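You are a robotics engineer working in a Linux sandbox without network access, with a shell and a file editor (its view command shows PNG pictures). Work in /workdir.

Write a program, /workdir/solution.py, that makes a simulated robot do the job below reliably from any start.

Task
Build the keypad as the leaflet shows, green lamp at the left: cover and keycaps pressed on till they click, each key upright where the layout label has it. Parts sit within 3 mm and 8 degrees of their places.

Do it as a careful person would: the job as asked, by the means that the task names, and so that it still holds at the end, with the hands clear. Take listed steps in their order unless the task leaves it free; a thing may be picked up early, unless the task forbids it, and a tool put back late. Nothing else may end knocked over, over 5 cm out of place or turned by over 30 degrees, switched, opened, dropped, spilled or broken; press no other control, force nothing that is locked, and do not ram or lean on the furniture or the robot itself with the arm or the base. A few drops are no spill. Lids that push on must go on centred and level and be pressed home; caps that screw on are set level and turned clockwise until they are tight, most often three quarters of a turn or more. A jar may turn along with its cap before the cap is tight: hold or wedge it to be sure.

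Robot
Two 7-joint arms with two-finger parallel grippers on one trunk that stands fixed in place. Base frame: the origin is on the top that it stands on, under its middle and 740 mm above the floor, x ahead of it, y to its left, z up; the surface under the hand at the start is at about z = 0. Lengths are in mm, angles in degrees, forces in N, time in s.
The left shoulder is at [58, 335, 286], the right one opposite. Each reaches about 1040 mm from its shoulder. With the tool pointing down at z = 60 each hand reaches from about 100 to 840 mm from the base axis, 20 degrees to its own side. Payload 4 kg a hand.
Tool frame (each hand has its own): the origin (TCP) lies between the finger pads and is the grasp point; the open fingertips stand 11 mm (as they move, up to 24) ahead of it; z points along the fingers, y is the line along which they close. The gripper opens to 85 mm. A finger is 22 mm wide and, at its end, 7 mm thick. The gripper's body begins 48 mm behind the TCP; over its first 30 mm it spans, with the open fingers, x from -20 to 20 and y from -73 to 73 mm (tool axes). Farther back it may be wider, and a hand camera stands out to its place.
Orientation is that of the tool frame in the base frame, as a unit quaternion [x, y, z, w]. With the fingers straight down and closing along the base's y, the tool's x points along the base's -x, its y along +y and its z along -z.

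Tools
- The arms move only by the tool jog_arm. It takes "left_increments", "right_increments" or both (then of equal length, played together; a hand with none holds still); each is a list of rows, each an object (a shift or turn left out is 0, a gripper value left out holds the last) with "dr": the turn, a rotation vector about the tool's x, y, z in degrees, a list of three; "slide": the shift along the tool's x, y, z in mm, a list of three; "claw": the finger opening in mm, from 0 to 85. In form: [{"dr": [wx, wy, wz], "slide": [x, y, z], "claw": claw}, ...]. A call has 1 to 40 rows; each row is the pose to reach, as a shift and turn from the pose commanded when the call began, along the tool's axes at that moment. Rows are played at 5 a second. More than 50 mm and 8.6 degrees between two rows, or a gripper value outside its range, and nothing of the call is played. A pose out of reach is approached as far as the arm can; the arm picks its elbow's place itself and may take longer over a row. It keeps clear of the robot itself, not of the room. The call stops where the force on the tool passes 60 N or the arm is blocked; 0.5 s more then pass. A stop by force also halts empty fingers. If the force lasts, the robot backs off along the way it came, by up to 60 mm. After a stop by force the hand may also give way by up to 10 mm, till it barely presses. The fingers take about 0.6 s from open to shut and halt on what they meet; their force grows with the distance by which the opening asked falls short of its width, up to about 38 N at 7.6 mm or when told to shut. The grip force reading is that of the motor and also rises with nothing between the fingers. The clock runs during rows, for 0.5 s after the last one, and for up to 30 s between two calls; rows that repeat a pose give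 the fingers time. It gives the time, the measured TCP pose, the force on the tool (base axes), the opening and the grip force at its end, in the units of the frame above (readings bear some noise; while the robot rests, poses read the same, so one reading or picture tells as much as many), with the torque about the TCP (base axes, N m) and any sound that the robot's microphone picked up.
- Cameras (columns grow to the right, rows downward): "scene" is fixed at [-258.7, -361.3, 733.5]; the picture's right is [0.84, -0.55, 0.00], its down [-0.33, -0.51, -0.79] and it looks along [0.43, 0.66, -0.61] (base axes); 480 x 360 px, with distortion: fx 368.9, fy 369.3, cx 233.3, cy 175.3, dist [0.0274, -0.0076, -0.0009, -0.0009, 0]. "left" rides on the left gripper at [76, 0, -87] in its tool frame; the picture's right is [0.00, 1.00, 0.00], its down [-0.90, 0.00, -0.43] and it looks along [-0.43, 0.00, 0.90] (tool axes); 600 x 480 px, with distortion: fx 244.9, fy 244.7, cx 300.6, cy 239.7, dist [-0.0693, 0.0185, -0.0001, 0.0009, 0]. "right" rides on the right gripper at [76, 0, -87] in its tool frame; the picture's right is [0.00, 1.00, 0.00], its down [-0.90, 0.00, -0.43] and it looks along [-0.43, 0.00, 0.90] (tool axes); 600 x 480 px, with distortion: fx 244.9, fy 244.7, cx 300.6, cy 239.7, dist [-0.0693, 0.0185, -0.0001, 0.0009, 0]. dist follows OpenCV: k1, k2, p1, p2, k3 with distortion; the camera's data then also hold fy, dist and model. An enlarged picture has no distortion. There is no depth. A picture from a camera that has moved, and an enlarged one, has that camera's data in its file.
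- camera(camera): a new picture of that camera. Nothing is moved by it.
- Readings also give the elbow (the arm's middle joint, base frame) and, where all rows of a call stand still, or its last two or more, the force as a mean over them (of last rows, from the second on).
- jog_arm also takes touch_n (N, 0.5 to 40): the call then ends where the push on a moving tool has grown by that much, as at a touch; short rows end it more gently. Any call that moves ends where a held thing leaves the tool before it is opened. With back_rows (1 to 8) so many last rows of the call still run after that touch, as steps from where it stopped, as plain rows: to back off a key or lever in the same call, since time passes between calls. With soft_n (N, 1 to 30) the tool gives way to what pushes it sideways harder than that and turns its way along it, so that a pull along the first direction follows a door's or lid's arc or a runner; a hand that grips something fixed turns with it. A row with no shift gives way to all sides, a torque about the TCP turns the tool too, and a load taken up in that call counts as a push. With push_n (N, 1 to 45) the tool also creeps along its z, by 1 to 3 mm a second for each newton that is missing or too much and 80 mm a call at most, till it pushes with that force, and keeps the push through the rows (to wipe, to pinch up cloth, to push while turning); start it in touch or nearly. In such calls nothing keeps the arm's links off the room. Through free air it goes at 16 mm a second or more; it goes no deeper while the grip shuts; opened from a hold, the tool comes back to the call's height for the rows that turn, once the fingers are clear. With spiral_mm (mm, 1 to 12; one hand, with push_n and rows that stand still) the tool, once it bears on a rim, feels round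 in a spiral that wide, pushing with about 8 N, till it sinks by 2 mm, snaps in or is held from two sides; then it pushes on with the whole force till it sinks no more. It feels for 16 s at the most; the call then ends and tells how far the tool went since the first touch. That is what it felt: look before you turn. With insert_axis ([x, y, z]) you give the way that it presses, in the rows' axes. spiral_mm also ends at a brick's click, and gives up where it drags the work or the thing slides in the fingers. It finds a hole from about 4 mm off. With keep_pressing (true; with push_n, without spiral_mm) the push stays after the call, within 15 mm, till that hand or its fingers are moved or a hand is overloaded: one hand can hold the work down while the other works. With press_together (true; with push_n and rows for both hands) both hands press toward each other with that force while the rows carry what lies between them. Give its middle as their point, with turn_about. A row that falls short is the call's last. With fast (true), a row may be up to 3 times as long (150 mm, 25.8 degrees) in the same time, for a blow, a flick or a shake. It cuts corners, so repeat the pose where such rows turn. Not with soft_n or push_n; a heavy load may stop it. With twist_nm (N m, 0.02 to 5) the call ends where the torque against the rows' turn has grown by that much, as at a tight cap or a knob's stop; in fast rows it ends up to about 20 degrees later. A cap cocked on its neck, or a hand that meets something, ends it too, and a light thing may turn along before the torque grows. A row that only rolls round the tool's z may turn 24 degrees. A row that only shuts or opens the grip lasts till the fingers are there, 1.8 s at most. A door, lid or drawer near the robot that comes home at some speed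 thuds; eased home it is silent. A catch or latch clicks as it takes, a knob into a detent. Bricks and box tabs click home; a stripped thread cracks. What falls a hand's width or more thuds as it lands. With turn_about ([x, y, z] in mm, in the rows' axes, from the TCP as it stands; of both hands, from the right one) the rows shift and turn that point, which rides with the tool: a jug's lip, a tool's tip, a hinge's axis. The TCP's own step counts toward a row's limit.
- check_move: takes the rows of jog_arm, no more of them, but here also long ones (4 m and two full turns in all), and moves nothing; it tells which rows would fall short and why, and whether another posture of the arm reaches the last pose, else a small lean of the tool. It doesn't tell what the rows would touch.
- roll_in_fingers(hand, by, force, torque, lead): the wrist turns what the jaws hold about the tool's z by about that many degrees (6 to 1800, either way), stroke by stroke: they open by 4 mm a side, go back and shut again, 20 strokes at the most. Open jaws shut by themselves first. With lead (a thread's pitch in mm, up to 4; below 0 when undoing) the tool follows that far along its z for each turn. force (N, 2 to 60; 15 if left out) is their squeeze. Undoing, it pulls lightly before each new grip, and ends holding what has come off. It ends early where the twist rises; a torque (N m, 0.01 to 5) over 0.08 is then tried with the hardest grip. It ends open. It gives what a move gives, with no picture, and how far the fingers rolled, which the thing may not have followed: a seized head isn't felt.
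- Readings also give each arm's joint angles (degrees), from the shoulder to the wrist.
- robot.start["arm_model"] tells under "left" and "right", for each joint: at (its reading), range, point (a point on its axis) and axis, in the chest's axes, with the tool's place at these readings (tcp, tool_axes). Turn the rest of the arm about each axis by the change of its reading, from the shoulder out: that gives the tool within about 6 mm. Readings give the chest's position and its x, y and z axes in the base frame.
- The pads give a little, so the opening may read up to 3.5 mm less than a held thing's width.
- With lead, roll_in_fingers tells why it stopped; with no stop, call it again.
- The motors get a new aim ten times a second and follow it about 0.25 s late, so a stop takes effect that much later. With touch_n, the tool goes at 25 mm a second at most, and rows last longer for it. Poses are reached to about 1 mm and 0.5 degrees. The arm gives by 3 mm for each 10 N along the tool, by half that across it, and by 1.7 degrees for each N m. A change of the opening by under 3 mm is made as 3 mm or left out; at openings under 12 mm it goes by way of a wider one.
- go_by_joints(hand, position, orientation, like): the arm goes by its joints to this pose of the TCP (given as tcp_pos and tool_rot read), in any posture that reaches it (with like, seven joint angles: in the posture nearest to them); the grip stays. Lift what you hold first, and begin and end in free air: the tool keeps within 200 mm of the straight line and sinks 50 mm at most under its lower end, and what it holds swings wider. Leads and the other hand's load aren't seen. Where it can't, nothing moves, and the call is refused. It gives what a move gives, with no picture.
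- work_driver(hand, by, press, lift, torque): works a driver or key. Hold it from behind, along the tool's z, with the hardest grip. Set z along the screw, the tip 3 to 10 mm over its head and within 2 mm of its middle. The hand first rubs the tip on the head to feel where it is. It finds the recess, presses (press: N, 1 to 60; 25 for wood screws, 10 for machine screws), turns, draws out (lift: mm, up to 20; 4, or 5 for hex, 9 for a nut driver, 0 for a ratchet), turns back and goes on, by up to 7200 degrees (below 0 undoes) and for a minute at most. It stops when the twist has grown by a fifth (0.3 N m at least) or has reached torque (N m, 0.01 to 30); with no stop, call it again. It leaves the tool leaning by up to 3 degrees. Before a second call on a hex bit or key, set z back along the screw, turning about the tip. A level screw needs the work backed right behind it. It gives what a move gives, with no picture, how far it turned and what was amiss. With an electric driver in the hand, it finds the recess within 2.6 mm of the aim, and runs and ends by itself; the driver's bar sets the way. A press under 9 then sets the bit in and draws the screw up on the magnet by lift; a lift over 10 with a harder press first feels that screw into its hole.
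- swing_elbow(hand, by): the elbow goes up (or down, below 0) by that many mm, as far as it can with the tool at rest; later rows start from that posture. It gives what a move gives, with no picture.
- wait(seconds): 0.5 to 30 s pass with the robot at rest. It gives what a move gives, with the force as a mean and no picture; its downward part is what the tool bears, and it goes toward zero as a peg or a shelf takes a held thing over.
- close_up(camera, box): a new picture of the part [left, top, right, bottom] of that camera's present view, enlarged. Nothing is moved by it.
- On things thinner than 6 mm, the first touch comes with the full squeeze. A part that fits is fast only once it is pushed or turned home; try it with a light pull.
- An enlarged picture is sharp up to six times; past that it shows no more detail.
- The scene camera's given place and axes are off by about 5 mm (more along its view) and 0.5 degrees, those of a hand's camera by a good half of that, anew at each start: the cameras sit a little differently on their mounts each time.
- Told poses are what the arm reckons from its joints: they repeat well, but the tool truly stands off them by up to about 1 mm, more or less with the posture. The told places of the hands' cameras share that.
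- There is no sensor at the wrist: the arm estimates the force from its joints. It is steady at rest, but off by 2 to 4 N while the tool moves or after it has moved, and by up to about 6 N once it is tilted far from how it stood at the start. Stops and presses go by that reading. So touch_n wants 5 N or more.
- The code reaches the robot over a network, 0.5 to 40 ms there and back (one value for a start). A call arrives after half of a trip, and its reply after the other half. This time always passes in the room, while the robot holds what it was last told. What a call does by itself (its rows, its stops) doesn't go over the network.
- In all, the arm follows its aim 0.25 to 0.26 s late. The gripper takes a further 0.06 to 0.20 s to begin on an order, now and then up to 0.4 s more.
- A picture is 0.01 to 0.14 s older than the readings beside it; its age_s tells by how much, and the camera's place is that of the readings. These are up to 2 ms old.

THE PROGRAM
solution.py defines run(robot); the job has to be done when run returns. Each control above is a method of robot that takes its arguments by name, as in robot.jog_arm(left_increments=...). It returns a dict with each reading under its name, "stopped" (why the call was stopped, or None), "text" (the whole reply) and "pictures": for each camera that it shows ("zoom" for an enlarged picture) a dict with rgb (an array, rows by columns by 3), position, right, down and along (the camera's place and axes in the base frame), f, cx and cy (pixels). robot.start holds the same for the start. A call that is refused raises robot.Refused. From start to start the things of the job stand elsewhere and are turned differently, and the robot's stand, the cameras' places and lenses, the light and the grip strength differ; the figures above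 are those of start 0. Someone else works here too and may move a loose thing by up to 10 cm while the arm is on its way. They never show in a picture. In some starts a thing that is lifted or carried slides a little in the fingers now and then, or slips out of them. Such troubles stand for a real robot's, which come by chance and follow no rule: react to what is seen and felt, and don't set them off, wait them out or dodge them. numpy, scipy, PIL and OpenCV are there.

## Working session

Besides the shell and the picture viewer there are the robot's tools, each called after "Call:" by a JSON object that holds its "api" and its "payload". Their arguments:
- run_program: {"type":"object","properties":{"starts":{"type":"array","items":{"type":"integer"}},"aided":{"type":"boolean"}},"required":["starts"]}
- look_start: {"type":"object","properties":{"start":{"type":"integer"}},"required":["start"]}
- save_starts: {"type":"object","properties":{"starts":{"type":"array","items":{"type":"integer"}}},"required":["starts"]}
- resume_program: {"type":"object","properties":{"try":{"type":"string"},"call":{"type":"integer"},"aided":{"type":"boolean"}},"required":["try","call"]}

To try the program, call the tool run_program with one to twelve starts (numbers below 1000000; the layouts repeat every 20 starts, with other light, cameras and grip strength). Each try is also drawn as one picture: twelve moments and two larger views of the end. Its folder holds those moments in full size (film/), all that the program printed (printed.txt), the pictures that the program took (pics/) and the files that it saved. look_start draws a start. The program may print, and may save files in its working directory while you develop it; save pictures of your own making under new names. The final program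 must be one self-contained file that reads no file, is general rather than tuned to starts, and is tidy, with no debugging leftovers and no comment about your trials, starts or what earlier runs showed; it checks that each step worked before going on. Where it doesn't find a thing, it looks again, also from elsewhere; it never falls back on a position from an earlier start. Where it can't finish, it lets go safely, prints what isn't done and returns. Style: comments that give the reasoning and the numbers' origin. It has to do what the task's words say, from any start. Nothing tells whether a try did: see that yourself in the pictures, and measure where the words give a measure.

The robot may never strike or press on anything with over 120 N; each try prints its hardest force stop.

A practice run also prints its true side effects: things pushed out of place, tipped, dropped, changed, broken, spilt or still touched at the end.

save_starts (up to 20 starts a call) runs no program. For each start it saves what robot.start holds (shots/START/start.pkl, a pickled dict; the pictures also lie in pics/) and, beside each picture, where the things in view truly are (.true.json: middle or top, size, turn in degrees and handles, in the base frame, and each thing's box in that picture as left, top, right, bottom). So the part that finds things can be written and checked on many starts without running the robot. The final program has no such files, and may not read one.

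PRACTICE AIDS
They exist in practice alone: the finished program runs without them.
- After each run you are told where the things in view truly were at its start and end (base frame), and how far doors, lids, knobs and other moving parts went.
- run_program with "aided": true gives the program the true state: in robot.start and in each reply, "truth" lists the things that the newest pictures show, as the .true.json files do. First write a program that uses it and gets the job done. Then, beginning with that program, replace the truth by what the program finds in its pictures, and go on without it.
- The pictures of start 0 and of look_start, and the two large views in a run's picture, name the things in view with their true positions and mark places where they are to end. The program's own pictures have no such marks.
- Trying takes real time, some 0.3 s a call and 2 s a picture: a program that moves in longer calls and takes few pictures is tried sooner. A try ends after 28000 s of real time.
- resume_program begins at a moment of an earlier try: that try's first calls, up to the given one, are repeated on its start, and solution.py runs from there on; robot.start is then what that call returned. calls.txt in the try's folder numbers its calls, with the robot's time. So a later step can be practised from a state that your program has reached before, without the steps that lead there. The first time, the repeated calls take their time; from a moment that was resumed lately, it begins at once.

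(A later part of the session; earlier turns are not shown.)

```bash
cd /workdir; cat src/10_head.py; cat src/20_vision.py
```

```text
"""Builds the keypad in its jig, in the leaflet's order.

Back plate into the nest, circuit sheet and dome sheet onto its pins, cover
pressed on with its lamp at the left, then the far and the near row of keycaps.

All places come from the hand cameras. A camera is first calibrated on the jig,
and which key goes where is read off the jig's layout label. Each part is
measured three times: before it is gripped (it may have been moved), in the
fingers just above its place (it may have slid), and after it has been let go.

Lengths are in mm, angles in degrees, forces in N. A thing's frame lies in the
middle of its underside, with x to the right and y away from the robot when it
is the right way round. Sizes and colours were measured in pictures of the kit.
"""
import itertools
from dataclasses import dataclass

import cv2
import numpy as np
from scipy.ndimage import gaussian_filter1d, maximum_filter, median_filter
from scipy.optimize import least_squares, linear_sum_assignment
from scipy.spatial.transform import Rotation


class Setback(Exception):
    """A step did not work out; it may be tried again after a new look."""


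class Stuck(Exception):
    """The job cannot go on."""


# ------------------------------------------------------------------ geometry

def frame(x=0.0, y=0.0, z=0.0, yaw=0.0, pitch=0.0, roll=0.0):
    """The 4 x 4 pose with this shift and these turns about z, y and x."""
    pose = np.eye(4)
    pose[:3, :3] = Rotation.from_euler("ZYX", [yaw, pitch, roll], degrees=True).as_matrix()
    pose[:3, 3] = x, y, z
    return pose


def numbers(pose):
    """The six arguments of frame() that give this pose."""
    return np.r_[pose[:3, 3], Rotation.from_matrix(pose[:3, :3]).as_euler("ZYX", degrees=True)]


def between(first, second):
    """The second pose as seen from the first."""
    return np.linalg.solve(first, second)


def moved(pose, points):
    return np.asarray(points, float) @ pose[:3, :3].T + pose[:3, 3]


def wrap(angle):
    return (angle + 180.0) % 360.0 - 180.0


def unit(vectors):
    return vectors / (np.linalg.norm(vectors, axis=-1, keepdims=True) + 1e-9)


def grid(xs, ys, z=0.0):
    """Points with a row for each y and a column for each x."""
    x, y = np.meshgrid(xs, ys)
    return np.stack([x, y, np.full(x.shape, z)], axis=-1)


def rectangle(left, right, near, far, z, along=40, across=14):
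    """An outline: a row for each point, with its place and the outline's direction.

    It runs anticlockwise, so the face that it bounds lies to its left. The
    corners are left out, as they are rounded.
    """
    corners = np.array([[left, near, z], [right, near, z], [right, far, z], [left, far, z]], float)
    sides = []
    for start, end, count in zip(corners, np.roll(corners, -1, 0), (along, across) * 2):
        way = unit(end - start)
        sides.append(np.c_[np.linspace(start + 2 * way, end - 2 * way, count),
                           np.tile(way, (count, 1))])
    return np.vstack(sides)


def hole(x, y, z, radius):
    """The outline of a hole: clockwise, as the face lies outside it."""
    turn = np.linspace(0, 2 * np.pi, 12, endpoint=False)
    cos, sin = np.cos(turn), np.sin(turn)
    return np.c_[x + radius * cos, y + radius * sin, z + 0 * turn, sin, -cos, 0 * turn]


# ------------------------------------------------------------------- the kit

@dataclass(frozen=True, eq=False)
class Part:
    name: str
    half: tuple        # half the length and the width of its top face
    top: float         # height of that face over its underside
    colour: tuple      # of that face, where the label's paper shows as PAPER
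    marks: tuple = ()  # points (x, y) by which its direction is told ...
    solid: bool = False  # ... which have its own colour (a tab), or not (holes, lamp)
    store: float = 0.0   # height of its underside where it is laid out
    seat: float = 0.0    # the same in the keypad

    @property
    def outline(self):
        x, y = self.half
        return rectangle(-x, x, -y, y, self.top)

    def box(self, margin=0.0):
        x, y = np.add(self.half, margin)
        return np.array(list(itertools.product((-x, x), (-y, y), (0.0, self.top))))


PAPER = (178, 178, 172)
TRAY_BLUE = (58, 92, 150)
HOLES = ((-107.7, 11.0), (107.7, 11.0))     # in both sheets, over the plate's pins
HOLE_RADIUS = 3.35

# The jig's marks lie on the blank head of its label, which is on the near side.
JIG = Part("jig", (144.0, 75.85), 12.0, (173, 152, 110), ((20, -16), (55, -16), (90, -16)))
PLATE = Part("back plate", (117.5, 27.8), 7.3, (118, 122, 126), ((124, -3), (124, 3)),
             solid=True, seat=12.0)
CIRCUIT = Part("circuit sheet", (114.3, 24.6), 0.8, (172, 181, 173), HOLES, store=28.0, seat=20.0)
DOMES = Part("dome sheet", (114.3, 24.6), 1.5, (69, 139, 144), HOLES, store=28.0, seat=20.8)
COVER = Part("cover", (117.7, 27.8), 10.0, (54, 55, 55), ((-111, 0),), seat=20.0)
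KEY = Part("keycap", (7.93, 7.93), 15.0, PAPER, store=4.0, seat=30.0)
SHEETS = (CIRCUIT, DOMES)

NEST = frame(y=31.45)                       # the nest's middle on the jig's board
LABEL = rectangle(-114.0, 114.0, -72.55, -10.55, JIG.top)
PIN_TOP = 27.0
STEM_TOP = 36.0

# The keys' places in the leaflet's order: (row, column), the far row first.
SLOTS = list(itertools.product(range(2), range(8)))
KEY_PITCH = 27.0
CELL_ROWS = (-34.2, -58.9)                  # y of the label's two rows on the jig


def stem_of(slot):
    """Where a key belongs, seen from the keypad's middle at table height."""
    row, column = SLOTS[slot]
    return frame((column - 3.5) * KEY_PITCH, (0.5 - row) * KEY_PITCH, KEY.seat)


def tip_ahead(opening):
    """How far the fingertips stand ahead of the TCP: they swing forward as they close."""
    return float(np.interp(opening, [0, 18, 30, 49, 56, 70, 85],
                           [24.2, 24.3, 23.5, 21.3, 19.8, 16.3, 10.8]))


# -------------------------------------------------------------------- seeing

def camera_pose(picture):
    """The camera's pose as the robot tells it (x right, y down, z along the view)."""
    pose = np.eye(4)
    axes = np.c_[picture["right"], picture["down"], picture["along"]]
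    pose[:3, :3] = Rotation.from_matrix(axes).as_matrix()
    pose[:3, 3] = picture["position"]
    return pose


class Lens:
    """Maps points in a camera's frame to pixels."""

    def __init__(self, picture):
        self.focal = np.array([picture["f"], picture.get("fy", picture["f"])])
        # The given centre counts from the picture's corner, OpenCV from its first pixel.
        self.centre = np.array([picture["cx"], picture["cy"]]) - 0.5
        self.dist = picture.get("dist", np.zeros(5))
        self.size = np.array(picture["rgb"].shape[1::-1])

    def pixels(self, points):
        depth = np.maximum(points[..., 2], 1.0)
        x, y = points[..., 0] / depth, points[..., 1] / depth
        k1, k2, p1, p2, k3 = self.dist
        r2 = np.minimum(x * x + y * y, 4.0)     # far outside the picture the series fails
        gain = 1 + r2 * (k1 + r2 * (k2 + r2 * k3))
        return self.centre + self.focal * np.stack(
            [x * gain + 2 * p1 * x * y + p2 * (r2 + 2 * x * x),
             y * gain + 2 * p2 * x * y + p1 * (r2 + 2 * y * y)], axis=-1)


class View:
    """A hand camera's picture, with its pose and what blocks its sight."""

    def __init__(self, picture, mount_error, gain, tool, opening):
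        self.rgb = picture["rgb"].astype(np.float32) * np.float32(gain)
        self.lens = Lens(picture)
        self.told = camera_pose(picture)
        self.pose = self.told @ mount_error
        self.tool = tool
        # Boxes round the palm and, on each side, the finger and its linkage.
        inner, tip = opening / 2, tip_ahead(opening)
        self.blinds = [(tool, (-24, -50, -100), (22, 50, -57))]
        for side in (1, -1):
            self.blinds += [
                (tool, (-12, side * (inner - 0.5), tip - 42), (12, side * (inner + 13), tip + 1)),
                (tool, (-21, side * (inner + 1), -100), (21, side * 80, tip - 36))]

    def pixels(self, points):
        return self.lens.pixels(moved(np.linalg.inv(self.pose), points))

    def shows(self, points, border=1.0):
        uv = self.pixels(points)
        shown = ((uv >= border) & (uv <= self.lens.size - 1 - border)).all(axis=-1)
        for pose, corner, opposite in self.blinds:
            inverse = np.linalg.inv(pose)
            eye = moved(inverse, self.pose[:3, 3])
            ray = moved(inverse, points) - eye + 1e-9
            first, second = (corner - eye) / ray, (opposite - eye) / ray
            enters = np.minimum(first, second).max(axis=-1)
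            leaves = np.maximum(first, second).min(axis=-1)
            shown &= (enters > np.minimum(leaves, 1.0)) | (leaves < 0)
        return shown

    def sample(self, uv):
        uv = np.atleast_2d(uv).astype(np.float32)
        table = uv.reshape(len(uv), -1, 2)
        colours = cv2.remap(self.rgb, table, None, cv2.INTER_LINEAR, borderMode=cv2.BORDER_REPLICATE)
        return colours.reshape(uv.shape[:-1] + (3,))

    def colours(self, points):
        return self.sample(self.pixels(points))


def likeness(rgb, colour):
    """1 for this colour, falling to 0 for others.

    Shadows and gloss change the brightness by a third or so but hardly the
    ratios between the channels, so these count three times as much.
    """
    ratio = np.log((rgb + 4.0) / (np.asarray(colour) + 4.0))
    red, blue = ratio[..., 0] - ratio[..., 1], ratio[..., 2] - ratio[..., 1]
    return np.exp(-0.5 * ((red ** 2 + blue ** 2) / 0.13 ** 2 + (ratio.mean(axis=-1) / 0.4) ** 2))


def find_edges(view, pose, outline, depth, rim, reach):
    """Looks for the real edge up to `reach` mm to either side of each point of an outline.

    Gives the points that are in sight, and for each the edge's pixel, the
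    outward direction there, the pixels per mm, and whether there is an edge.
    """
    outline = outline[view.shows(moved(pose, outline[:, :3]), border=5)]
    if len(outline) < 8:
        return outline[:0], np.zeros((0, 2)), np.zeros((0, 2)), np.zeros(0), np.zeros(0, bool)
    points = moved(pose, outline[:, :3])
    uv = view.pixels(points)
    along = unit(view.pixels(moved(pose, outline[:, :3] + outline[:, 3:])) - uv)
    out = np.c_[-along[:, 1], along[:, 0]]
    scale = view.lens.focal[0] / ((points - view.pose[:3, 3]) @ view.pose[:3, 2])
    span = np.clip(reach * scale, 1.5, 40.0)[:, None]
    foot = view.pixels(moved(pose, outline[:, :3] - (0, 0, depth)))
    flank = np.maximum(((foot - uv) * out).sum(axis=1), rim * scale)[:, None, None]

    # Colours across the outline in steps of half a pixel, averaged a little along it.
    steps = np.arange(-2 * np.ceil(span.max()) - 8, 2 * np.ceil(span.max()) + 9) / 2
    line = uv[:, None] + steps[:, None] * out[:, None]
    profile = np.mean([view.sample(line + k * along[:, None]) for k in (-1.5, 0, 1.5)], axis=0)
    slope = np.linalg.norm(gaussian_filter1d(profile, 1.5, axis=1, order=1), axis=2)

    # An edge counts if it has the face's colour 2.5 px inside and another one outside.
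    # The hand's shadow darkens stretches of the face by up to a half.
    within = view.sample(uv - (span + 3) * out) + 1
    face = np.median(within, axis=0)
    light = median_filter(within.sum(axis=1), 11, mode="nearest") / face.sum()
    face = face * np.clip(light, 0.5, 1.3)[:, None, None]
    size = np.linalg.norm(face, axis=2) + 30
    inside, outside = np.roll(profile, 5, axis=1), np.roll(profile, -5, axis=1)
    like_face = np.exp(-(np.linalg.norm(inside - face, axis=2) / (0.27 * size)) ** 2)
    # The foot of the part's flank (`depth` high) is an edge too, and so is a `rim`
    # of what lies under it; but these have a change of shade just further in.
    shade = np.linalg.norm(view.sample(line - (flank + 2.5) * out[:, None])
                           - view.sample(line - 2.5 * out[:, None]), axis=2)
    like_face *= np.exp(-(shade / (0.12 * size)) ** 2)
    usable = ((slope >= np.roll(slope, 1, axis=1)) & (slope > np.roll(slope, -1, axis=1))
              & (np.abs(steps) <= span) & (like_face > 0.2)
              & (np.linalg.norm(inside - outside, axis=2) > 0.07 * size))
    merit = usable * np.sqrt(slope) * like_face * np.exp(-0.5 * (steps / span) ** 2)
    rows, best = np.arange(len(uv)), np.clip(merit.argmax(axis=1), 1, len(steps) - 2)
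    before, peak, after = (slope[rows, best + k] for k in (-1, 0, 1))
    vertex = np.clip(0.5 * (before - after) / np.minimum(before - 2 * peak + after, -1e-6), -1, 1)
    edges = uv + (steps[best] + vertex / 2)[:, None] * out
    return outline, edges, out, scale, usable[rows, best]


def fit(views, outlines, placing, spread, reach):
    """Finds the numbers x for which placing(x, view) lays the outlines on the pictures' edges.

    `outlines` holds each outline with its depth and rim for find_edges().
    `spread` tells how far from 0 each number is expected, `reach` how far off
    the edges may be at first. The reach shrinks from round to round, and points
    that miss by much count less and less. Gives x, the points in sight, and
    which of them lie on an edge in the end.
    """
    spread = np.asarray(spread, float)
    x = np.zeros(len(spread))
    reaches = [r for r in reach * 0.6 ** np.arange(8) if r > 1.0] + [0.9, 0.7]
    for reach in reaches:
        found = [(view, *find_edges(view, placing(x, view), *outline, reach))
                 for view in views for outline in outlines]

        def misses(x):
            return np.concatenate([
                ((view.pixels(moved(placing(x, view), points[:, :3])) - edges) * out).sum(axis=1)
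                / scale for view, points, edges, out, scale, _ in found])

        is_edge = np.concatenate([entry[-1] for entry in found])
        miss = misses(x)
        slopes = np.stack([(misses(x + 1e-3 * step) - miss) / 1e-3
                           for step in np.diag(spread)], axis=1)
        for softness in (reach / 2, reach / 3, reach / 4):
            # Neighbouring points err alike, so each is trusted to 1 mm only, not to 0.1.
            weight = is_edge / (1 + (miss / softness) ** 2)
            step = np.linalg.solve(slopes.T * weight @ slopes + np.eye(len(x)),
                                   -(slopes.T * weight) @ miss - x / np.maximum(spread, 1e-9))
            x, miss = x + step * spread, miss + slopes @ step
    scales = np.concatenate([entry[4] for entry in found])
    on_edge = is_edge & (np.abs(miss) < np.maximum(0.5, 0.8 / scales))
    return x, np.vstack([entry[1] for entry in found]), on_edge


def face_colour(view, part, pose):
    """The colour that a part shows just inside its outline."""
    points = moved(pose, part.outline[:, :3] * (0.96, 0.88, 1))
    shown = view.shows(points)
    return np.median(view.colours(points)[shown], axis=0) if shown.any() else np.zeros(3)


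def measure(view, part, guess, spread, reach, width=1.0):
    """A part's pose near a guess, or None if the picture does not bear it out.

    `spread` is the guess's error in frame()'s six numbers. A `width` under 1
    is for a sheet that is squeezed to about that share of its width.
    """
    def placing(x, _):
        return guess @ frame(*x[:6]) @ np.diag([1, width + x[6], 1, 1])

    outline, rim = part.outline, 0.0
    if part in SHEETS:      # the plate stands out from them by 3.2 mm
        outline = np.vstack([outline] + [hole(x, y, part.top, HOLE_RADIUS) for x, y in HOLES])
        rim = 3.2 * width
    x, points, on_edge = fit([view], [(outline, part.top, rim)], placing,
                             [*spread, 0.1 * (width < 1)], reach)
    # Both sides and an end have to be there. What is seen flatter than 1 in 3 is too
    # crowded to tell.
    sight = unit(view.pose[:3, 3] - moved(placing(x, view), points[:, :3]))
    telling = (sight[:, 2] > 0.33) & (abs(points[:, :2]) > np.subtract(part.half, 0.01)).any(axis=1)
    sides = [on_edge[telling & (points[:, 3 + axis] * sign > 0.99)].sum()
             for axis in (0, 1) for sign in (1, -1)]
    if min(sides[:2]) < 8 or max(sides[2:]) < 6 or on_edge[telling].mean() < 0.5:
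        return None
    if likeness(face_colour(view, part, placing(x, view)), part.colour) < 0.15:
        return None
    return guess @ frame(*x[:6])


def mark_contrast(view, part, pose):
    """Above 0 if the part's marks are where this pose has them, below 0 if at the other end."""
    marks = np.array([grid(x + np.linspace(-1.5, 1.5, 3), y + np.linspace(-1.5, 1.5, 3), part.top)
                      for x, y in part.marks]).reshape(-1, 3)
    colour = face_colour(view, part, pose)
    like = []
    for turned in (pose, pose @ frame(yaw=180)):
        points = moved(turned, marks)
        points = points[view.shows(points)]
        like.append(likeness(view.colours(points), colour).mean() if len(points) else np.nan)
    return np.nan_to_num(like[0] - like[1]) * (1 if part.solid else -1)


def confirm(view, part, guess):
    """A part's pose near a rough guess that may be the wrong way round, or None."""
    pose = measure(view, part, guess, (10, 10, 6, 5, 2, 2), 8)
    contrast = 0 if pose is None else mark_contrast(view, part, pose)
    if abs(contrast) < 0.25:
        return None
    return pose if contrast > 0 else pose @ frame(yaw=180)


def search(view, part, level, middle, radius):
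    """Poses in which the picture shows a part lying at about this height, the likeliest first.

    The picture is redrawn as seen from above, and a box of the part's size is
    slid and turned over it: it has to be full of the part's colour, with little
    of that colour round it.
    """
    step = 3.0
    ticks = np.arange(-radius - 150, radius + 151, step)
    points = grid(middle[0] + ticks, middle[1] + ticks, level + part.top)
    rgb = view.colours(points)
    like = likeness(rgb, part.colour) + (likeness(rgb, PAPER) if part is JIG else 0)
    like = (like * view.shows(points)).astype(np.float32)
    inner = 2 * np.round(np.divide(part.half, step) - 0.5).astype(int) + 1
    outer = inner + 8
    best, best_yaw = np.zeros_like(like), np.zeros_like(like)
    for yaw in range(0, 180, 3):
        turn = cv2.getRotationMatrix2D(((len(ticks) - 1) / 2,) * 2, yaw, 1.0)
        upright = cv2.warpAffine(like, turn, like.shape)
        within, around = (cv2.boxFilter(upright, -1, tuple(size), normalize=False)
                          for size in (inner, outer))
        score = within / inner.prod() - (around - within) / (outer.prod() - inner.prod())
        score = cv2.warpAffine(score, turn, like.shape, flags=cv2.WARP_INVERSE_MAP + cv2.INTER_LINEAR)
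        best_yaw[score > best] = yaw
        best = np.maximum(best, score)
    peaks = ((best == maximum_filter(best, 15)) & (best > 0.15)
             & (np.hypot(*np.meshgrid(ticks, ticks)) <= radius))
    for index in sorted(zip(*np.nonzero(peaks)), key=lambda index: -best[index])[:4]:
        pose = confirm(view, part, frame(*points[index][:2], level, best_yaw[index]))
        if pose is not None:
            yield pose


JIG_OUTLINES = [(JIG.outline, JIG.top, 0.0), (LABEL, 0.0, 0.0)]


def calibrate(views, sightings):
    """The error of a camera's told mount and the jig's pose, from views of it from several sides.

    The mount's error turns with the hand while the jig stays, which tells the
    two apart. The spreads are those that the robot's description gives. The
    first guess comes from the jig's pose as each of the first views alone has it.
    """
    x, y, _, yaw, _, _ = numbers(sightings[0])
    jig = frame(x, y, 0, yaw)
    spread = np.array([4, 4, 8, 0.5, 0.5, 0.5, 10, 10, 0.7, 3])

    def placing(x, view):
        return view.pose @ between(view.told @ frame(*x[:6]), jig @ frame(*x[6:]))

    def misses(x):
        corners = JIG.box()[1::2]
        return np.concatenate([x / spread] + [
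            (view.pixels(moved(placing(x, view), corners)) - view.pixels(moved(pose, corners))).ravel()
            for view, pose in zip(views, sightings)])

    rough = least_squares(misses, 0 * spread).x
    x, _, on_edge = fit(views, JIG_OUTLINES, lambda x, view: placing(rough + x, view), spread, 2.6)
    if on_edge.mean() < 0.6:
        raise Setback("the pictures of the jig do not agree")
    return frame(*(rough + x)[:6]), jig @ frame(*(rough + x)[6:])


def sight_jig(view, jig):
    """The jig's pose as this view has it, which differs a little with the arm's posture."""
    x, _, _ = fit([view], JIG_OUTLINES, lambda x, _: jig @ frame(*x), (1.2, 1.2, 0.5, 0.2), 2.6)
    return jig @ frame(*x)


class Legends:
    """The keys' legends as the label shows them, to find and tell the keys by.

    A key bears its cell's glyph at 0.68 of the size, 0.9 mm above its middle,
    with a bar under it. The bar tells 6 from 9, and a key from other print.
    """
    STEP = 0.4
    TICKS = np.arange(-18, 19) * STEP
    TURNS = np.arange(0, 360, 6)

    def __init__(self, view, jig):
        spots = grid(self.TICKS, self.TICKS)
        self.disc = np.linalg.norm(spots, axis=-1) <= 7.25   # on the top at any turn
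        x, y, _ = spots[self.disc].T
        self.shading = np.linalg.qr(np.c_[x ** 0, x, y].astype(np.float32))[0]
        self.colours, self.patterns = [], []
        turned = np.array([moved(frame(yaw=-turn), spots[self.disc]) for turn in self.TURNS])
        x, y = turned[..., 0], turned[..., 1]
        bar = np.clip((3.15 - abs(x)) / 0.6 + 0.5, 0, 1) * np.clip((0.45 - abs(y + 5.23)) / 0.6 + 0.5, 0, 1)
        for row, column in SLOTS:
            cell = jig @ frame((column - 3.5) * KEY_PITCH, CELL_ROWS[row], JIG.top)
            on_label = np.clip((turned - (-0.1, 0.9, 0)) / 0.68, -9.5, 9.5)
            if not view.shows(moved(cell, on_label[0])).all():
                raise Setback("the label is partly hidden")
            rgb = view.colours(moved(cell, on_label))
            self.colours.append(np.median(rgb[0], axis=0))
            grey = rgb.mean(axis=-1) - self.colours[-1].mean()
            self.patterns.append(grey / max(np.percentile(grey, [2, 98]), key=abs) + bar)
        self.patterns = unit(self.flatten(np.array(self.patterns))).astype(np.float32)
        self.bar = bar

    def flatten(self, samples):
        """The samples without their mean and the gentle shading that gloss lays over them."""
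        return samples - samples @ self.shading @ self.shading.T

    @staticmethod
    def tint(colour):
        """The colour's hue, near 0 for white; gloss adds only white, so it stays."""
        hue = colour - colour.mean()
        return hue / (np.linalg.norm(hue) + 25)

    def match(self, view, plane, radius, swing=180):
        """Reads a key that stands within `radius` and `swing` degrees of this pose, in its plane.

        Gives for each slot how well the print agrees with its legend (up to 1),
        the doubt that colour and bar cast on that, and the pose if it is that key.
        """
        count, side = int(radius / self.STEP), len(self.TICKS)
        ticks = np.arange(-count - side // 2, count + side // 2 + 1) * self.STEP
        rgb = view.colours(moved(plane, grid(ticks, ticks, KEY.top)))
        windows = np.lib.stride_tricks.sliding_window_view(rgb, self.disc.shape, axis=(0, 1))
        windows = self.flatten(windows[..., self.disc])
        # Gloss can make a key brighter than its matt print, or just as bright. So the
        # legend may show in any mix of the channels that stands out from the grain.
        mixing = windows @ windows.swapaxes(-1, -2)
        grain = 0.01 * np.trace(mixing, axis1=-2, axis2=-1) + 4 * self.disc.sum()
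        windows = np.linalg.inv(np.linalg.cholesky(
            mixing + grain[..., None, None] * np.eye(3)).astype(np.float32)) @ windows
        turns = np.flatnonzero(abs(wrap(self.TURNS)) <= swing)
        turns = turns[np.argsort(wrap(self.TURNS[turns]))]
        scores, doubts, poses = [], [], []
        for patterns, colour in zip(self.patterns, self.colours):
            mixes = np.tensordot(patterns[turns], windows, axes=(1, 3))
            table = np.linalg.norm(mixes, axis=-1)
            turn, v, u = index = np.unravel_index(table.argmax(), table.shape)
            fine = np.array(index, float)
            for axis in range(3):       # the top of a parabola through the neighbours
                line = table[index[:axis] + (slice(None),) + index[axis + 1:]]
                before, peak, after = line.take(index[axis] + np.arange(-1, 2), mode="wrap")
                fine[axis] += np.clip(0.5 * (before - after) / min(before - 2 * peak + after, -1e-6), -1, 1)
            face = np.median(rgb[v:v + side, u:u + side][self.disc], axis=0)
            bar = self.bar[turns[turn]]
            barred = unit(mixes[index]) @ windows[v, u] @ bar > 0.25 * (patterns[turns[turn]] @ bar)
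            scores.append(table[index])
            doubts.append(0.25 * (np.linalg.norm(self.tint(face) - self.tint(colour)) + (not barred)))
            poses.append(plane @ frame((fine[2] - count) * self.STEP, (fine[1] - count) * self.STEP,
                                       0, self.TURNS[turns[0]] + fine[0] * self.TURNS[1]))
        return np.array(scores), np.array(doubts), poses

    def scan(self, view, floor):
        """match() for every spot of fine print over this grid of points, 0.7 mm apart."""
        tops = floor + (0, 0, KEY.top)
        grey = np.log(view.colours(tops).mean(axis=-1) + 20)
        strokes = np.abs(cv2.GaussianBlur(grey, (0, 0), 0.7) - cv2.GaussianBlur(grey, (0, 0), 2.0))
        busy = cv2.GaussianBlur(strokes, (0, 0), 6.0)
        spots = (busy == maximum_filter(busy, 17)) & (busy > 0.012)
        shown = view.shows(tops[spots], border=10)
        busiest = np.argsort(-busy[spots][shown])[:70]
        return [self.match(view, frame(*spot), 6.0) for spot in floor[spots][shown][busiest]]
```

```bash
cd /workdir; cat src/30_hand.py
```

```text
# -------------------------------------------------------------------- moving
#
# An "aim" is x, y, z of the TCP, the hand's yaw and its pitch. At yaw 0 the
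# camera is on the robot's side of the hand; a pitch below 0 leans the wrist
# toward the camera's side. The yaw is not wrapped, as the wrist has its stops.

UPPER_ARM, FOREARM, WRIST_TO_TCP = 421.0, 314.5, 309.5      # from the arm model
POSTS = np.array([[60, 330, 55], [60, -330, 55], [10, 0, 60]])  # x, y, radius: columns, mast
# Balls (x, y, z, radius in the tool's frame) round fingers, knuckles, camera and wrist.
HAND_BALLS = np.array([[0, 25, 0, 20], [0, -25, 0, 20], [0, 42, -62, 30], [0, -42, -62, 30],
                       [76, 0, -100, 32], [0, 0, -160, 50], [0, 0, -300, 65]], float)
CAMERA_MOUNT = frame(76, 0, -87, pitch=-25.5) @ frame(yaw=90)   # from the robot's description
LEAFLET_TOP = 275.0
FREE_HEIGHT = 90.0      # TCP height at which open fingers clear the keypad by 15 mm


def tool_axes(yaw, pitch):
    """The tool's rotation matrices for arrays of yaw and pitch."""
    cy, sy, cp, sp = (f(np.radians(angle)) for angle in (yaw, pitch) for f in (np.cos, np.sin))
    return np.stack([np.stack([-cp * cy, -sy, -sp * cy], axis=-1),
                     np.stack([-cp * sy, cy, -sp * sy], axis=-1),
                     np.stack([sp, 0 * sp, -cp], axis=-1)], axis=-2)


def tool_at(aim):
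    tool = frame(*aim[:3])
    tool[:3, :3] = tool_axes(aim[3], aim[4])
    return tool


def aim_for(tool, near_yaw):
    """The aim for a tool pose; of the yaws that mean the same, the one nearest to near_yaw."""
    yaw = np.degrees(np.arctan2(-tool[0, 1], tool[1, 1]))
    return np.r_[tool[:3, 3], near_yaw + wrap(yaw - near_yaw),
                 np.degrees(np.arctan2(tool[2, 0], -tool[2, 2]))]


def raised(aim, by):
    return aim + (0, 0, by, 0, 0)


def corner_angle(first, second, opposite):
    """The angle between two sides of a triangle, in radians."""
    return np.arccos(np.clip((first ** 2 + second ** 2 - opposite ** 2) / (2 * first * second), -1, 1))


class Link:
    """The robot with its newest readings and all that it has heard."""

    def __init__(self, robot):
        self.robot, self.readings, self.sounds = robot, robot.start, []

    def call(self, control, **arguments):
        try:
            reply = getattr(self.robot, control)(**arguments)
        except self.robot.Refused as refusal:
            raise Setback(f"{control} was refused: {refusal}") from None
        if "left_tcp_pos" in reply:
            self.readings = reply
        self.sounds += str(reply.get("heard") or "").replace(",", " ").split()
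        return reply

    @property
    def latched(self):
        """Whether something was heard to snap home, and not to pop out again."""
        return [sound for sound in self.sounds if sound in ("snap", "pop")][-1:] == ["snap"]


class Hand:
    def __init__(self, link, side):
        self.link, self.side = link, side
        self.sign = 1 if side == "left" else -1
        self.shoulder = np.array([60.0, 330.0 * self.sign, 286.0])
        self.lens = Lens(link.call("camera", camera=side)["pictures"][side])
        self.mount_error, self.gain = np.eye(4), np.ones(3)
        self.jig = None         # as this arm finds it: each stands up to 1 mm off its readings
        self.leaflet = 380.0    # x from which on tall things may stand
        self.load = np.zeros((0, 4))    # balls round what it holds
        self.random = np.random.default_rng(0)

    def reading(self, name):
        return self.link.readings[f"{self.side}_{name}"]

    @property
    def tool(self):
        tool = frame(*self.reading("tcp_pos"))
        tool[:3, :3] = Rotation.from_quat(self.reading("tool_rot")).as_matrix()
        return tool

    @property
    def aim(self):
        # The last joint is at 0 when the camera points away from the shoulder.
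        x, y, _ = self.reading("tcp_pos") - self.shoulder
        heading = np.degrees(np.arctan2(y, x))
        return aim_for(self.tool, heading - 180 - self.sign * self.reading("joint angles")[6])

    # --- planning

    def aim_for(self, tool, thing=np.eye(4)):
        """The aim for a tool pose, with the yaw that is within the wrist's stops.

        An aim has no roll; leaving that out does not move `thing`, a pose in the tool's frame.
        """
        x, y, _ = tool[:3, 3] - WRIST_TO_TCP * tool[:3, 2] - self.shoulder
        aim = aim_for(tool, np.degrees(np.arctan2(y, x)) - 180)
        aim[:3] += (tool @ thing - tool_at(aim) @ thing)[:3, 3]
        return aim

    def margins(self, aims, load=None):
        """For each aim, the room (about in mm) that is left to each of the arm's limits."""
        axes = tool_axes(aims[..., 3], aims[..., 4])
        across, fingers = axes[..., 1], axes[..., 2]
        wrist = aims[..., :3] - WRIST_TO_TCP * fingers - self.shoulder
        span, flat = np.linalg.norm(wrist, axis=-1), np.linalg.norm(wrist[..., :2], axis=-1)

        # The wrist's joints with the elbow up: the bend stops at 117, the twist at 175 degrees.
        heading, rise = np.arctan2(wrist[..., 1], wrist[..., 0]), np.arctan2(wrist[..., 2], flat)
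        slope = rise - corner_angle(span, FOREARM, UPPER_ARM)
        forearm = np.stack([np.cos(slope) * np.cos(heading), np.cos(slope) * np.sin(heading),
                            np.sin(slope)], axis=-1)
        bend = np.degrees(np.arccos(np.clip((forearm * fingers).sum(axis=-1), -1, 1)))
        hinge = np.cross(forearm, fingers)
        twist = np.degrees(np.arctan2((np.cross(across, hinge) * fingers).sum(axis=-1),
                                      (hinge * across).sum(axis=-1)))
        upright = aims[..., 3] - np.degrees(heading)
        twist = np.maximum(abs(upright + 180), abs(upright + wrap(twist - upright) + 180))

        # Near the upright, the upper arm's two turning joints line up and may swap their parts.
        lean = 90 - np.degrees(rise + corner_angle(span, UPPER_ARM, FOREARM))

        # The arm must pass the mast, and hand and load the posts and the leaflet,
        # which leans back by 1 in 2.
        mast = POSTS[2, :2] - self.shoulder[:2]
        share = np.clip(wrist[..., :2] @ mast / flat ** 2, 0, 1)[..., None]
        to_mast = np.linalg.norm(share * wrist[..., :2] - mast, axis=-1)
        balls = np.vstack([HAND_BALLS, self.load if load is None else load])
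        x, y, z = np.moveaxis(aims[..., :3, None] + axes @ balls[:, :3].T, -2, 0)
        to_posts = [(np.hypot(x - px, y - py) - radius - balls[:, 3]).min(axis=-1)
                    for px, py, radius in POSTS]
        to_leaflet = np.maximum(0.89 * (self.leaflet + 0.5 * z - x), z - LEAFLET_TOP) - balls[:, 3]
        # The wrist reaches 235 to 730 mm from the shoulder.
        return np.stack([span - 255, 712 - span, 3 * (110 - bend), 2 * (160 - twist), 5 * (lean - 10),
                         to_mast - 90, *to_posts, to_leaflet.min(axis=-1)], axis=-1)

    def effort(self, start, aims):
        """About the number of rows that it takes to get there."""
        way = aims - start
        return np.hypot(np.linalg.norm(way[..., :3], axis=-1) / 45,
                        np.linalg.norm(way[..., 3:], axis=-1) / 8)

    def route(self, start, goal, load=None):
        """The straight way if it is free, else the shortest of many ways with a bend or two.

        A loaded hand keeps its pitch, so that the load stays level. Where an end
        is already close to a limit, the way may come just as close to it.
        """
        load = self.load if load is None else load
        floor = np.minimum(self.margins(np.array([start, goal]), load).min(axis=0) - 2, 0)
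        scatter = np.array([130, 130, 0, 50, 0 if len(load) else 12])
        for bends, tries in ((0, 1), (1, 300), (2, 1200)):
            ways = np.tile(np.linspace(start, goal, bends + 2), (tries, 1, 1))
            ways[:, 1:-1] += (self.random.normal(size=(tries, bends, 5)) * scatter
                              * self.random.uniform(0.1, 1.3, size=(tries, 1, 1)))
            samples = np.linspace(ways[:, :-1], ways[:, 1:], 18)
            free = ((self.margins(samples, load) >= floor).all(axis=(0, 2, 3))
                    & (abs(ways[..., 4]) < 40).all(axis=1))
            if free.any():
                return min(ways[free], key=lambda way: self.effort(way[:-1], way[1:]).sum())
        return None

    def vantage(self, points, distance, unlike=(), lean=10):
        """An aim from which the camera sees all these points past the fingers, or None.

        It looks from another side than the aims in `unlike`, and if it can at the
        pitch `lean`: at 10 degrees it looks straight down.
        """
        yaw, pitch, far = (a.ravel() for a in np.meshgrid(
            np.arange(-480.0, 120, 15), [10.0, -3, 22, -16], distance * np.array([1, 1.2, 1.5])))
        axes = tool_axes(yaw, pitch)
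        # The part of the picture that is free of the fingers is 16 degrees above its middle.
        sight = axes @ (-np.sin(np.radians(9.5)), 0, np.cos(np.radians(9.5)))
        eye = points.mean(axis=0) - far[:, None] * sight
        aims = np.c_[eye - axes @ CAMERA_MOUNT[:3, 3], yaw, pitch]
        x, y, z = np.moveaxis((points - eye[:, None]) @ axes @ CAMERA_MOUNT[:3, :3], -1, 0)
        seen = ((abs(x) < 1.1 * z) & (y > -0.92 * z) & (y < 0.12 * z)).all(axis=1)
        room = self.margins(aims).min(axis=-1)
        cost = (self.effort(self.aim, aims) + 0.8 * abs(pitch - lean) + 60 * far / distance
                + 0.3 * np.clip(40 - room, 0, None))
        for other in unlike:
            cost += 90 * np.exp(-(wrap(yaw - other[3]) / 70) ** 2 - ((pitch - other[4]) / 40) ** 2)
        cost[~seen | (room < 0) | (aims[:, 2] < FREE_HEIGHT)] = np.inf
        return aims[cost.argmin()] if np.isfinite(cost.min()) else None

    # --- acting

    def jog(self, rows, **guard):
        """Plays the rows; False if they ended at the touch that was asked for."""
        reply = self.link.call("jog_arm", **{f"{self.side}_increments": rows}, **guard)
        if reply["stopped"] and not (guard and "changed by" in reply["stopped"]):
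            raise Setback(reply["stopped"])
        return not reply["stopped"]

    def path(self, aims, step):
        """A row's aim for every `step` mm or 8 degrees on straight lines through these aims."""
        path = [self.aim]
        for aim in aims:
            way = aim - path[-1]
            count = max(np.linalg.norm(way[:3]) / step, np.linalg.norm(way[3:]) / 8)
            path += list(np.linspace(path[-1], aim, int(count) + 2)[1:])
        return path[1:]

    def follow(self, path, claw=None, **guard):
        """Plays a path and comes to rest; False at a touch.

        Rows count from the pose last commanded. Taking the measured pose for
        that makes every call correct what the last one missed.
        """
        rows, tool = [], self.tool
        for aim in [*path, path[-1]]:
            shift = between(tool, tool_at(aim))
            turn = Rotation.from_matrix(shift[:3, :3]).as_rotvec(degrees=True)
            rows.append({"slide": shift[:3, 3].tolist(), "dr": turn.tolist(),
                         **({} if claw is None else {"claw": claw})})
        if not self.jog(rows, **guard):
            return False
        if abs(self.aim - path[-1]).max() > 6:
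            raise Setback(f"the {self.side} arm fell short of its aim")
        return True

    def go(self, *aims, claw=None, step=15.0, **guard):
        """A short move through these aims; False at a touch."""
        return self.follow(self.path(aims, step), claw, **guard)

    def settle(self, aim):
        """Goes to a nearby aim, and corrects for the joints' friction, which leaves up to 1 mm."""
        for _ in range(4):
            self.go(aim)
            if (abs(self.aim - aim) <= (0.35, 0.35, 0.6, 0.15, 0.3)).all():
                return

    def lift(self, by, step=15.0, **guard):
        """Straight up or down from the pose commanded; False if it ended at a touch."""
        count = min(int(abs(by) / step) + 1, 39)
        heights = [*np.linspace(0, by, count + 1)[1:], by]
        return self.jog([{"slide": (self.tool[2, :3] * z).tolist()} for z in heights], **guard)

    def feel_down(self, depth, step=0.7):
        """Down by this much, or till it touches; True if it did.

        The arm follows 0.25 s late, so at 0.7 mm a row it pushes 3 N further than it felt.
        """
        return not self.lift(-depth, step, touch_n=6)

    def feel_round(self):
        """Feels in a spiral for the place where what is held sinks in, pushing with 8 N."""
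        reply = self.link.call("jog_arm", **{f"{self.side}_increments": [{}] * 2},
                               push_n=8, spiral_mm=5, insert_axis=(-self.tool[2, :3]).tolist())
        if "left the tool" in (reply["stopped"] or ""):
            raise Setback(reply["stopped"])

    def claw(self, opening):
        self.jog([{"claw": opening}] * 2)

    def raise_elbow(self):
        """The elbow drifts sideways on long ways; the arm's reach is reckoned with it on top."""
        tool = self.tool
        axis = unit(tool[:3, 3] - WRIST_TO_TCP * tool[:3, 2] - self.shoulder)
        elbow, top = (unit(np.cross(axis, way)) for way in (self.reading("elbow") - self.shoulder, (0, 0, 1)))
        if elbow @ top < np.cos(np.radians(12)):
            self.link.call("swing_elbow", hand=self.side, by=300)

    def travel(self, goal, height=FREE_HEIGHT, claw=None):
        """Up to this height if below it, over to the goal, and down to it."""
        start, end = self.aim, goal.copy()
        start[2], end[2] = max(start[2], height), max(end[2], height)
        way = self.route(start, end)
        if way is None:
            raise Setback(f"there is no free way for the {self.side} arm")
        path = self.path([*way, goal], 45)
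        for leg in np.array_split(path, len(path) // 14 + 1):
            if self.aim[2] > height - 3:
                self.raise_elbow()
            self.follow(leg, claw)
        self.raise_elbow()

    def park(self):
        """Beside its shoulder, above all on the table and out of the other arm's way."""
        self.travel(np.array([200.0, 730.0 * self.sign, 300.0, -180.0, 0.0]), 200, claw=85)

    def picture(self, points=None):
        """A picture, enlarged round these points if there are any."""
        tool, opening = self.tool, self.reading("width")
        if points is None:
            picture = self.link.call("camera", camera=self.side)["pictures"][self.side]
        else:
            uv = self.lens.pixels(moved(np.linalg.inv(tool @ CAMERA_MOUNT @ self.mount_error), points))
            uv = np.clip(uv, 0, self.lens.size)
            # Up to six times, with 12 px to spare and in the picture's own shape.
            size = self.lens.size * np.clip(((np.ptp(uv, axis=0) + 24) / self.lens.size).max(), 1 / 6, 1)
            corner = np.clip((uv.min(axis=0) + uv.max(axis=0) - size) / 2, 0, self.lens.size - size)
            box = [int(edge) for edge in (*corner, *(corner + size))]
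            picture = self.link.call("close_up", camera=self.side, box=box)["pictures"]["zoom"]
        return View(picture, self.mount_error, self.gain, tool, opening)
```

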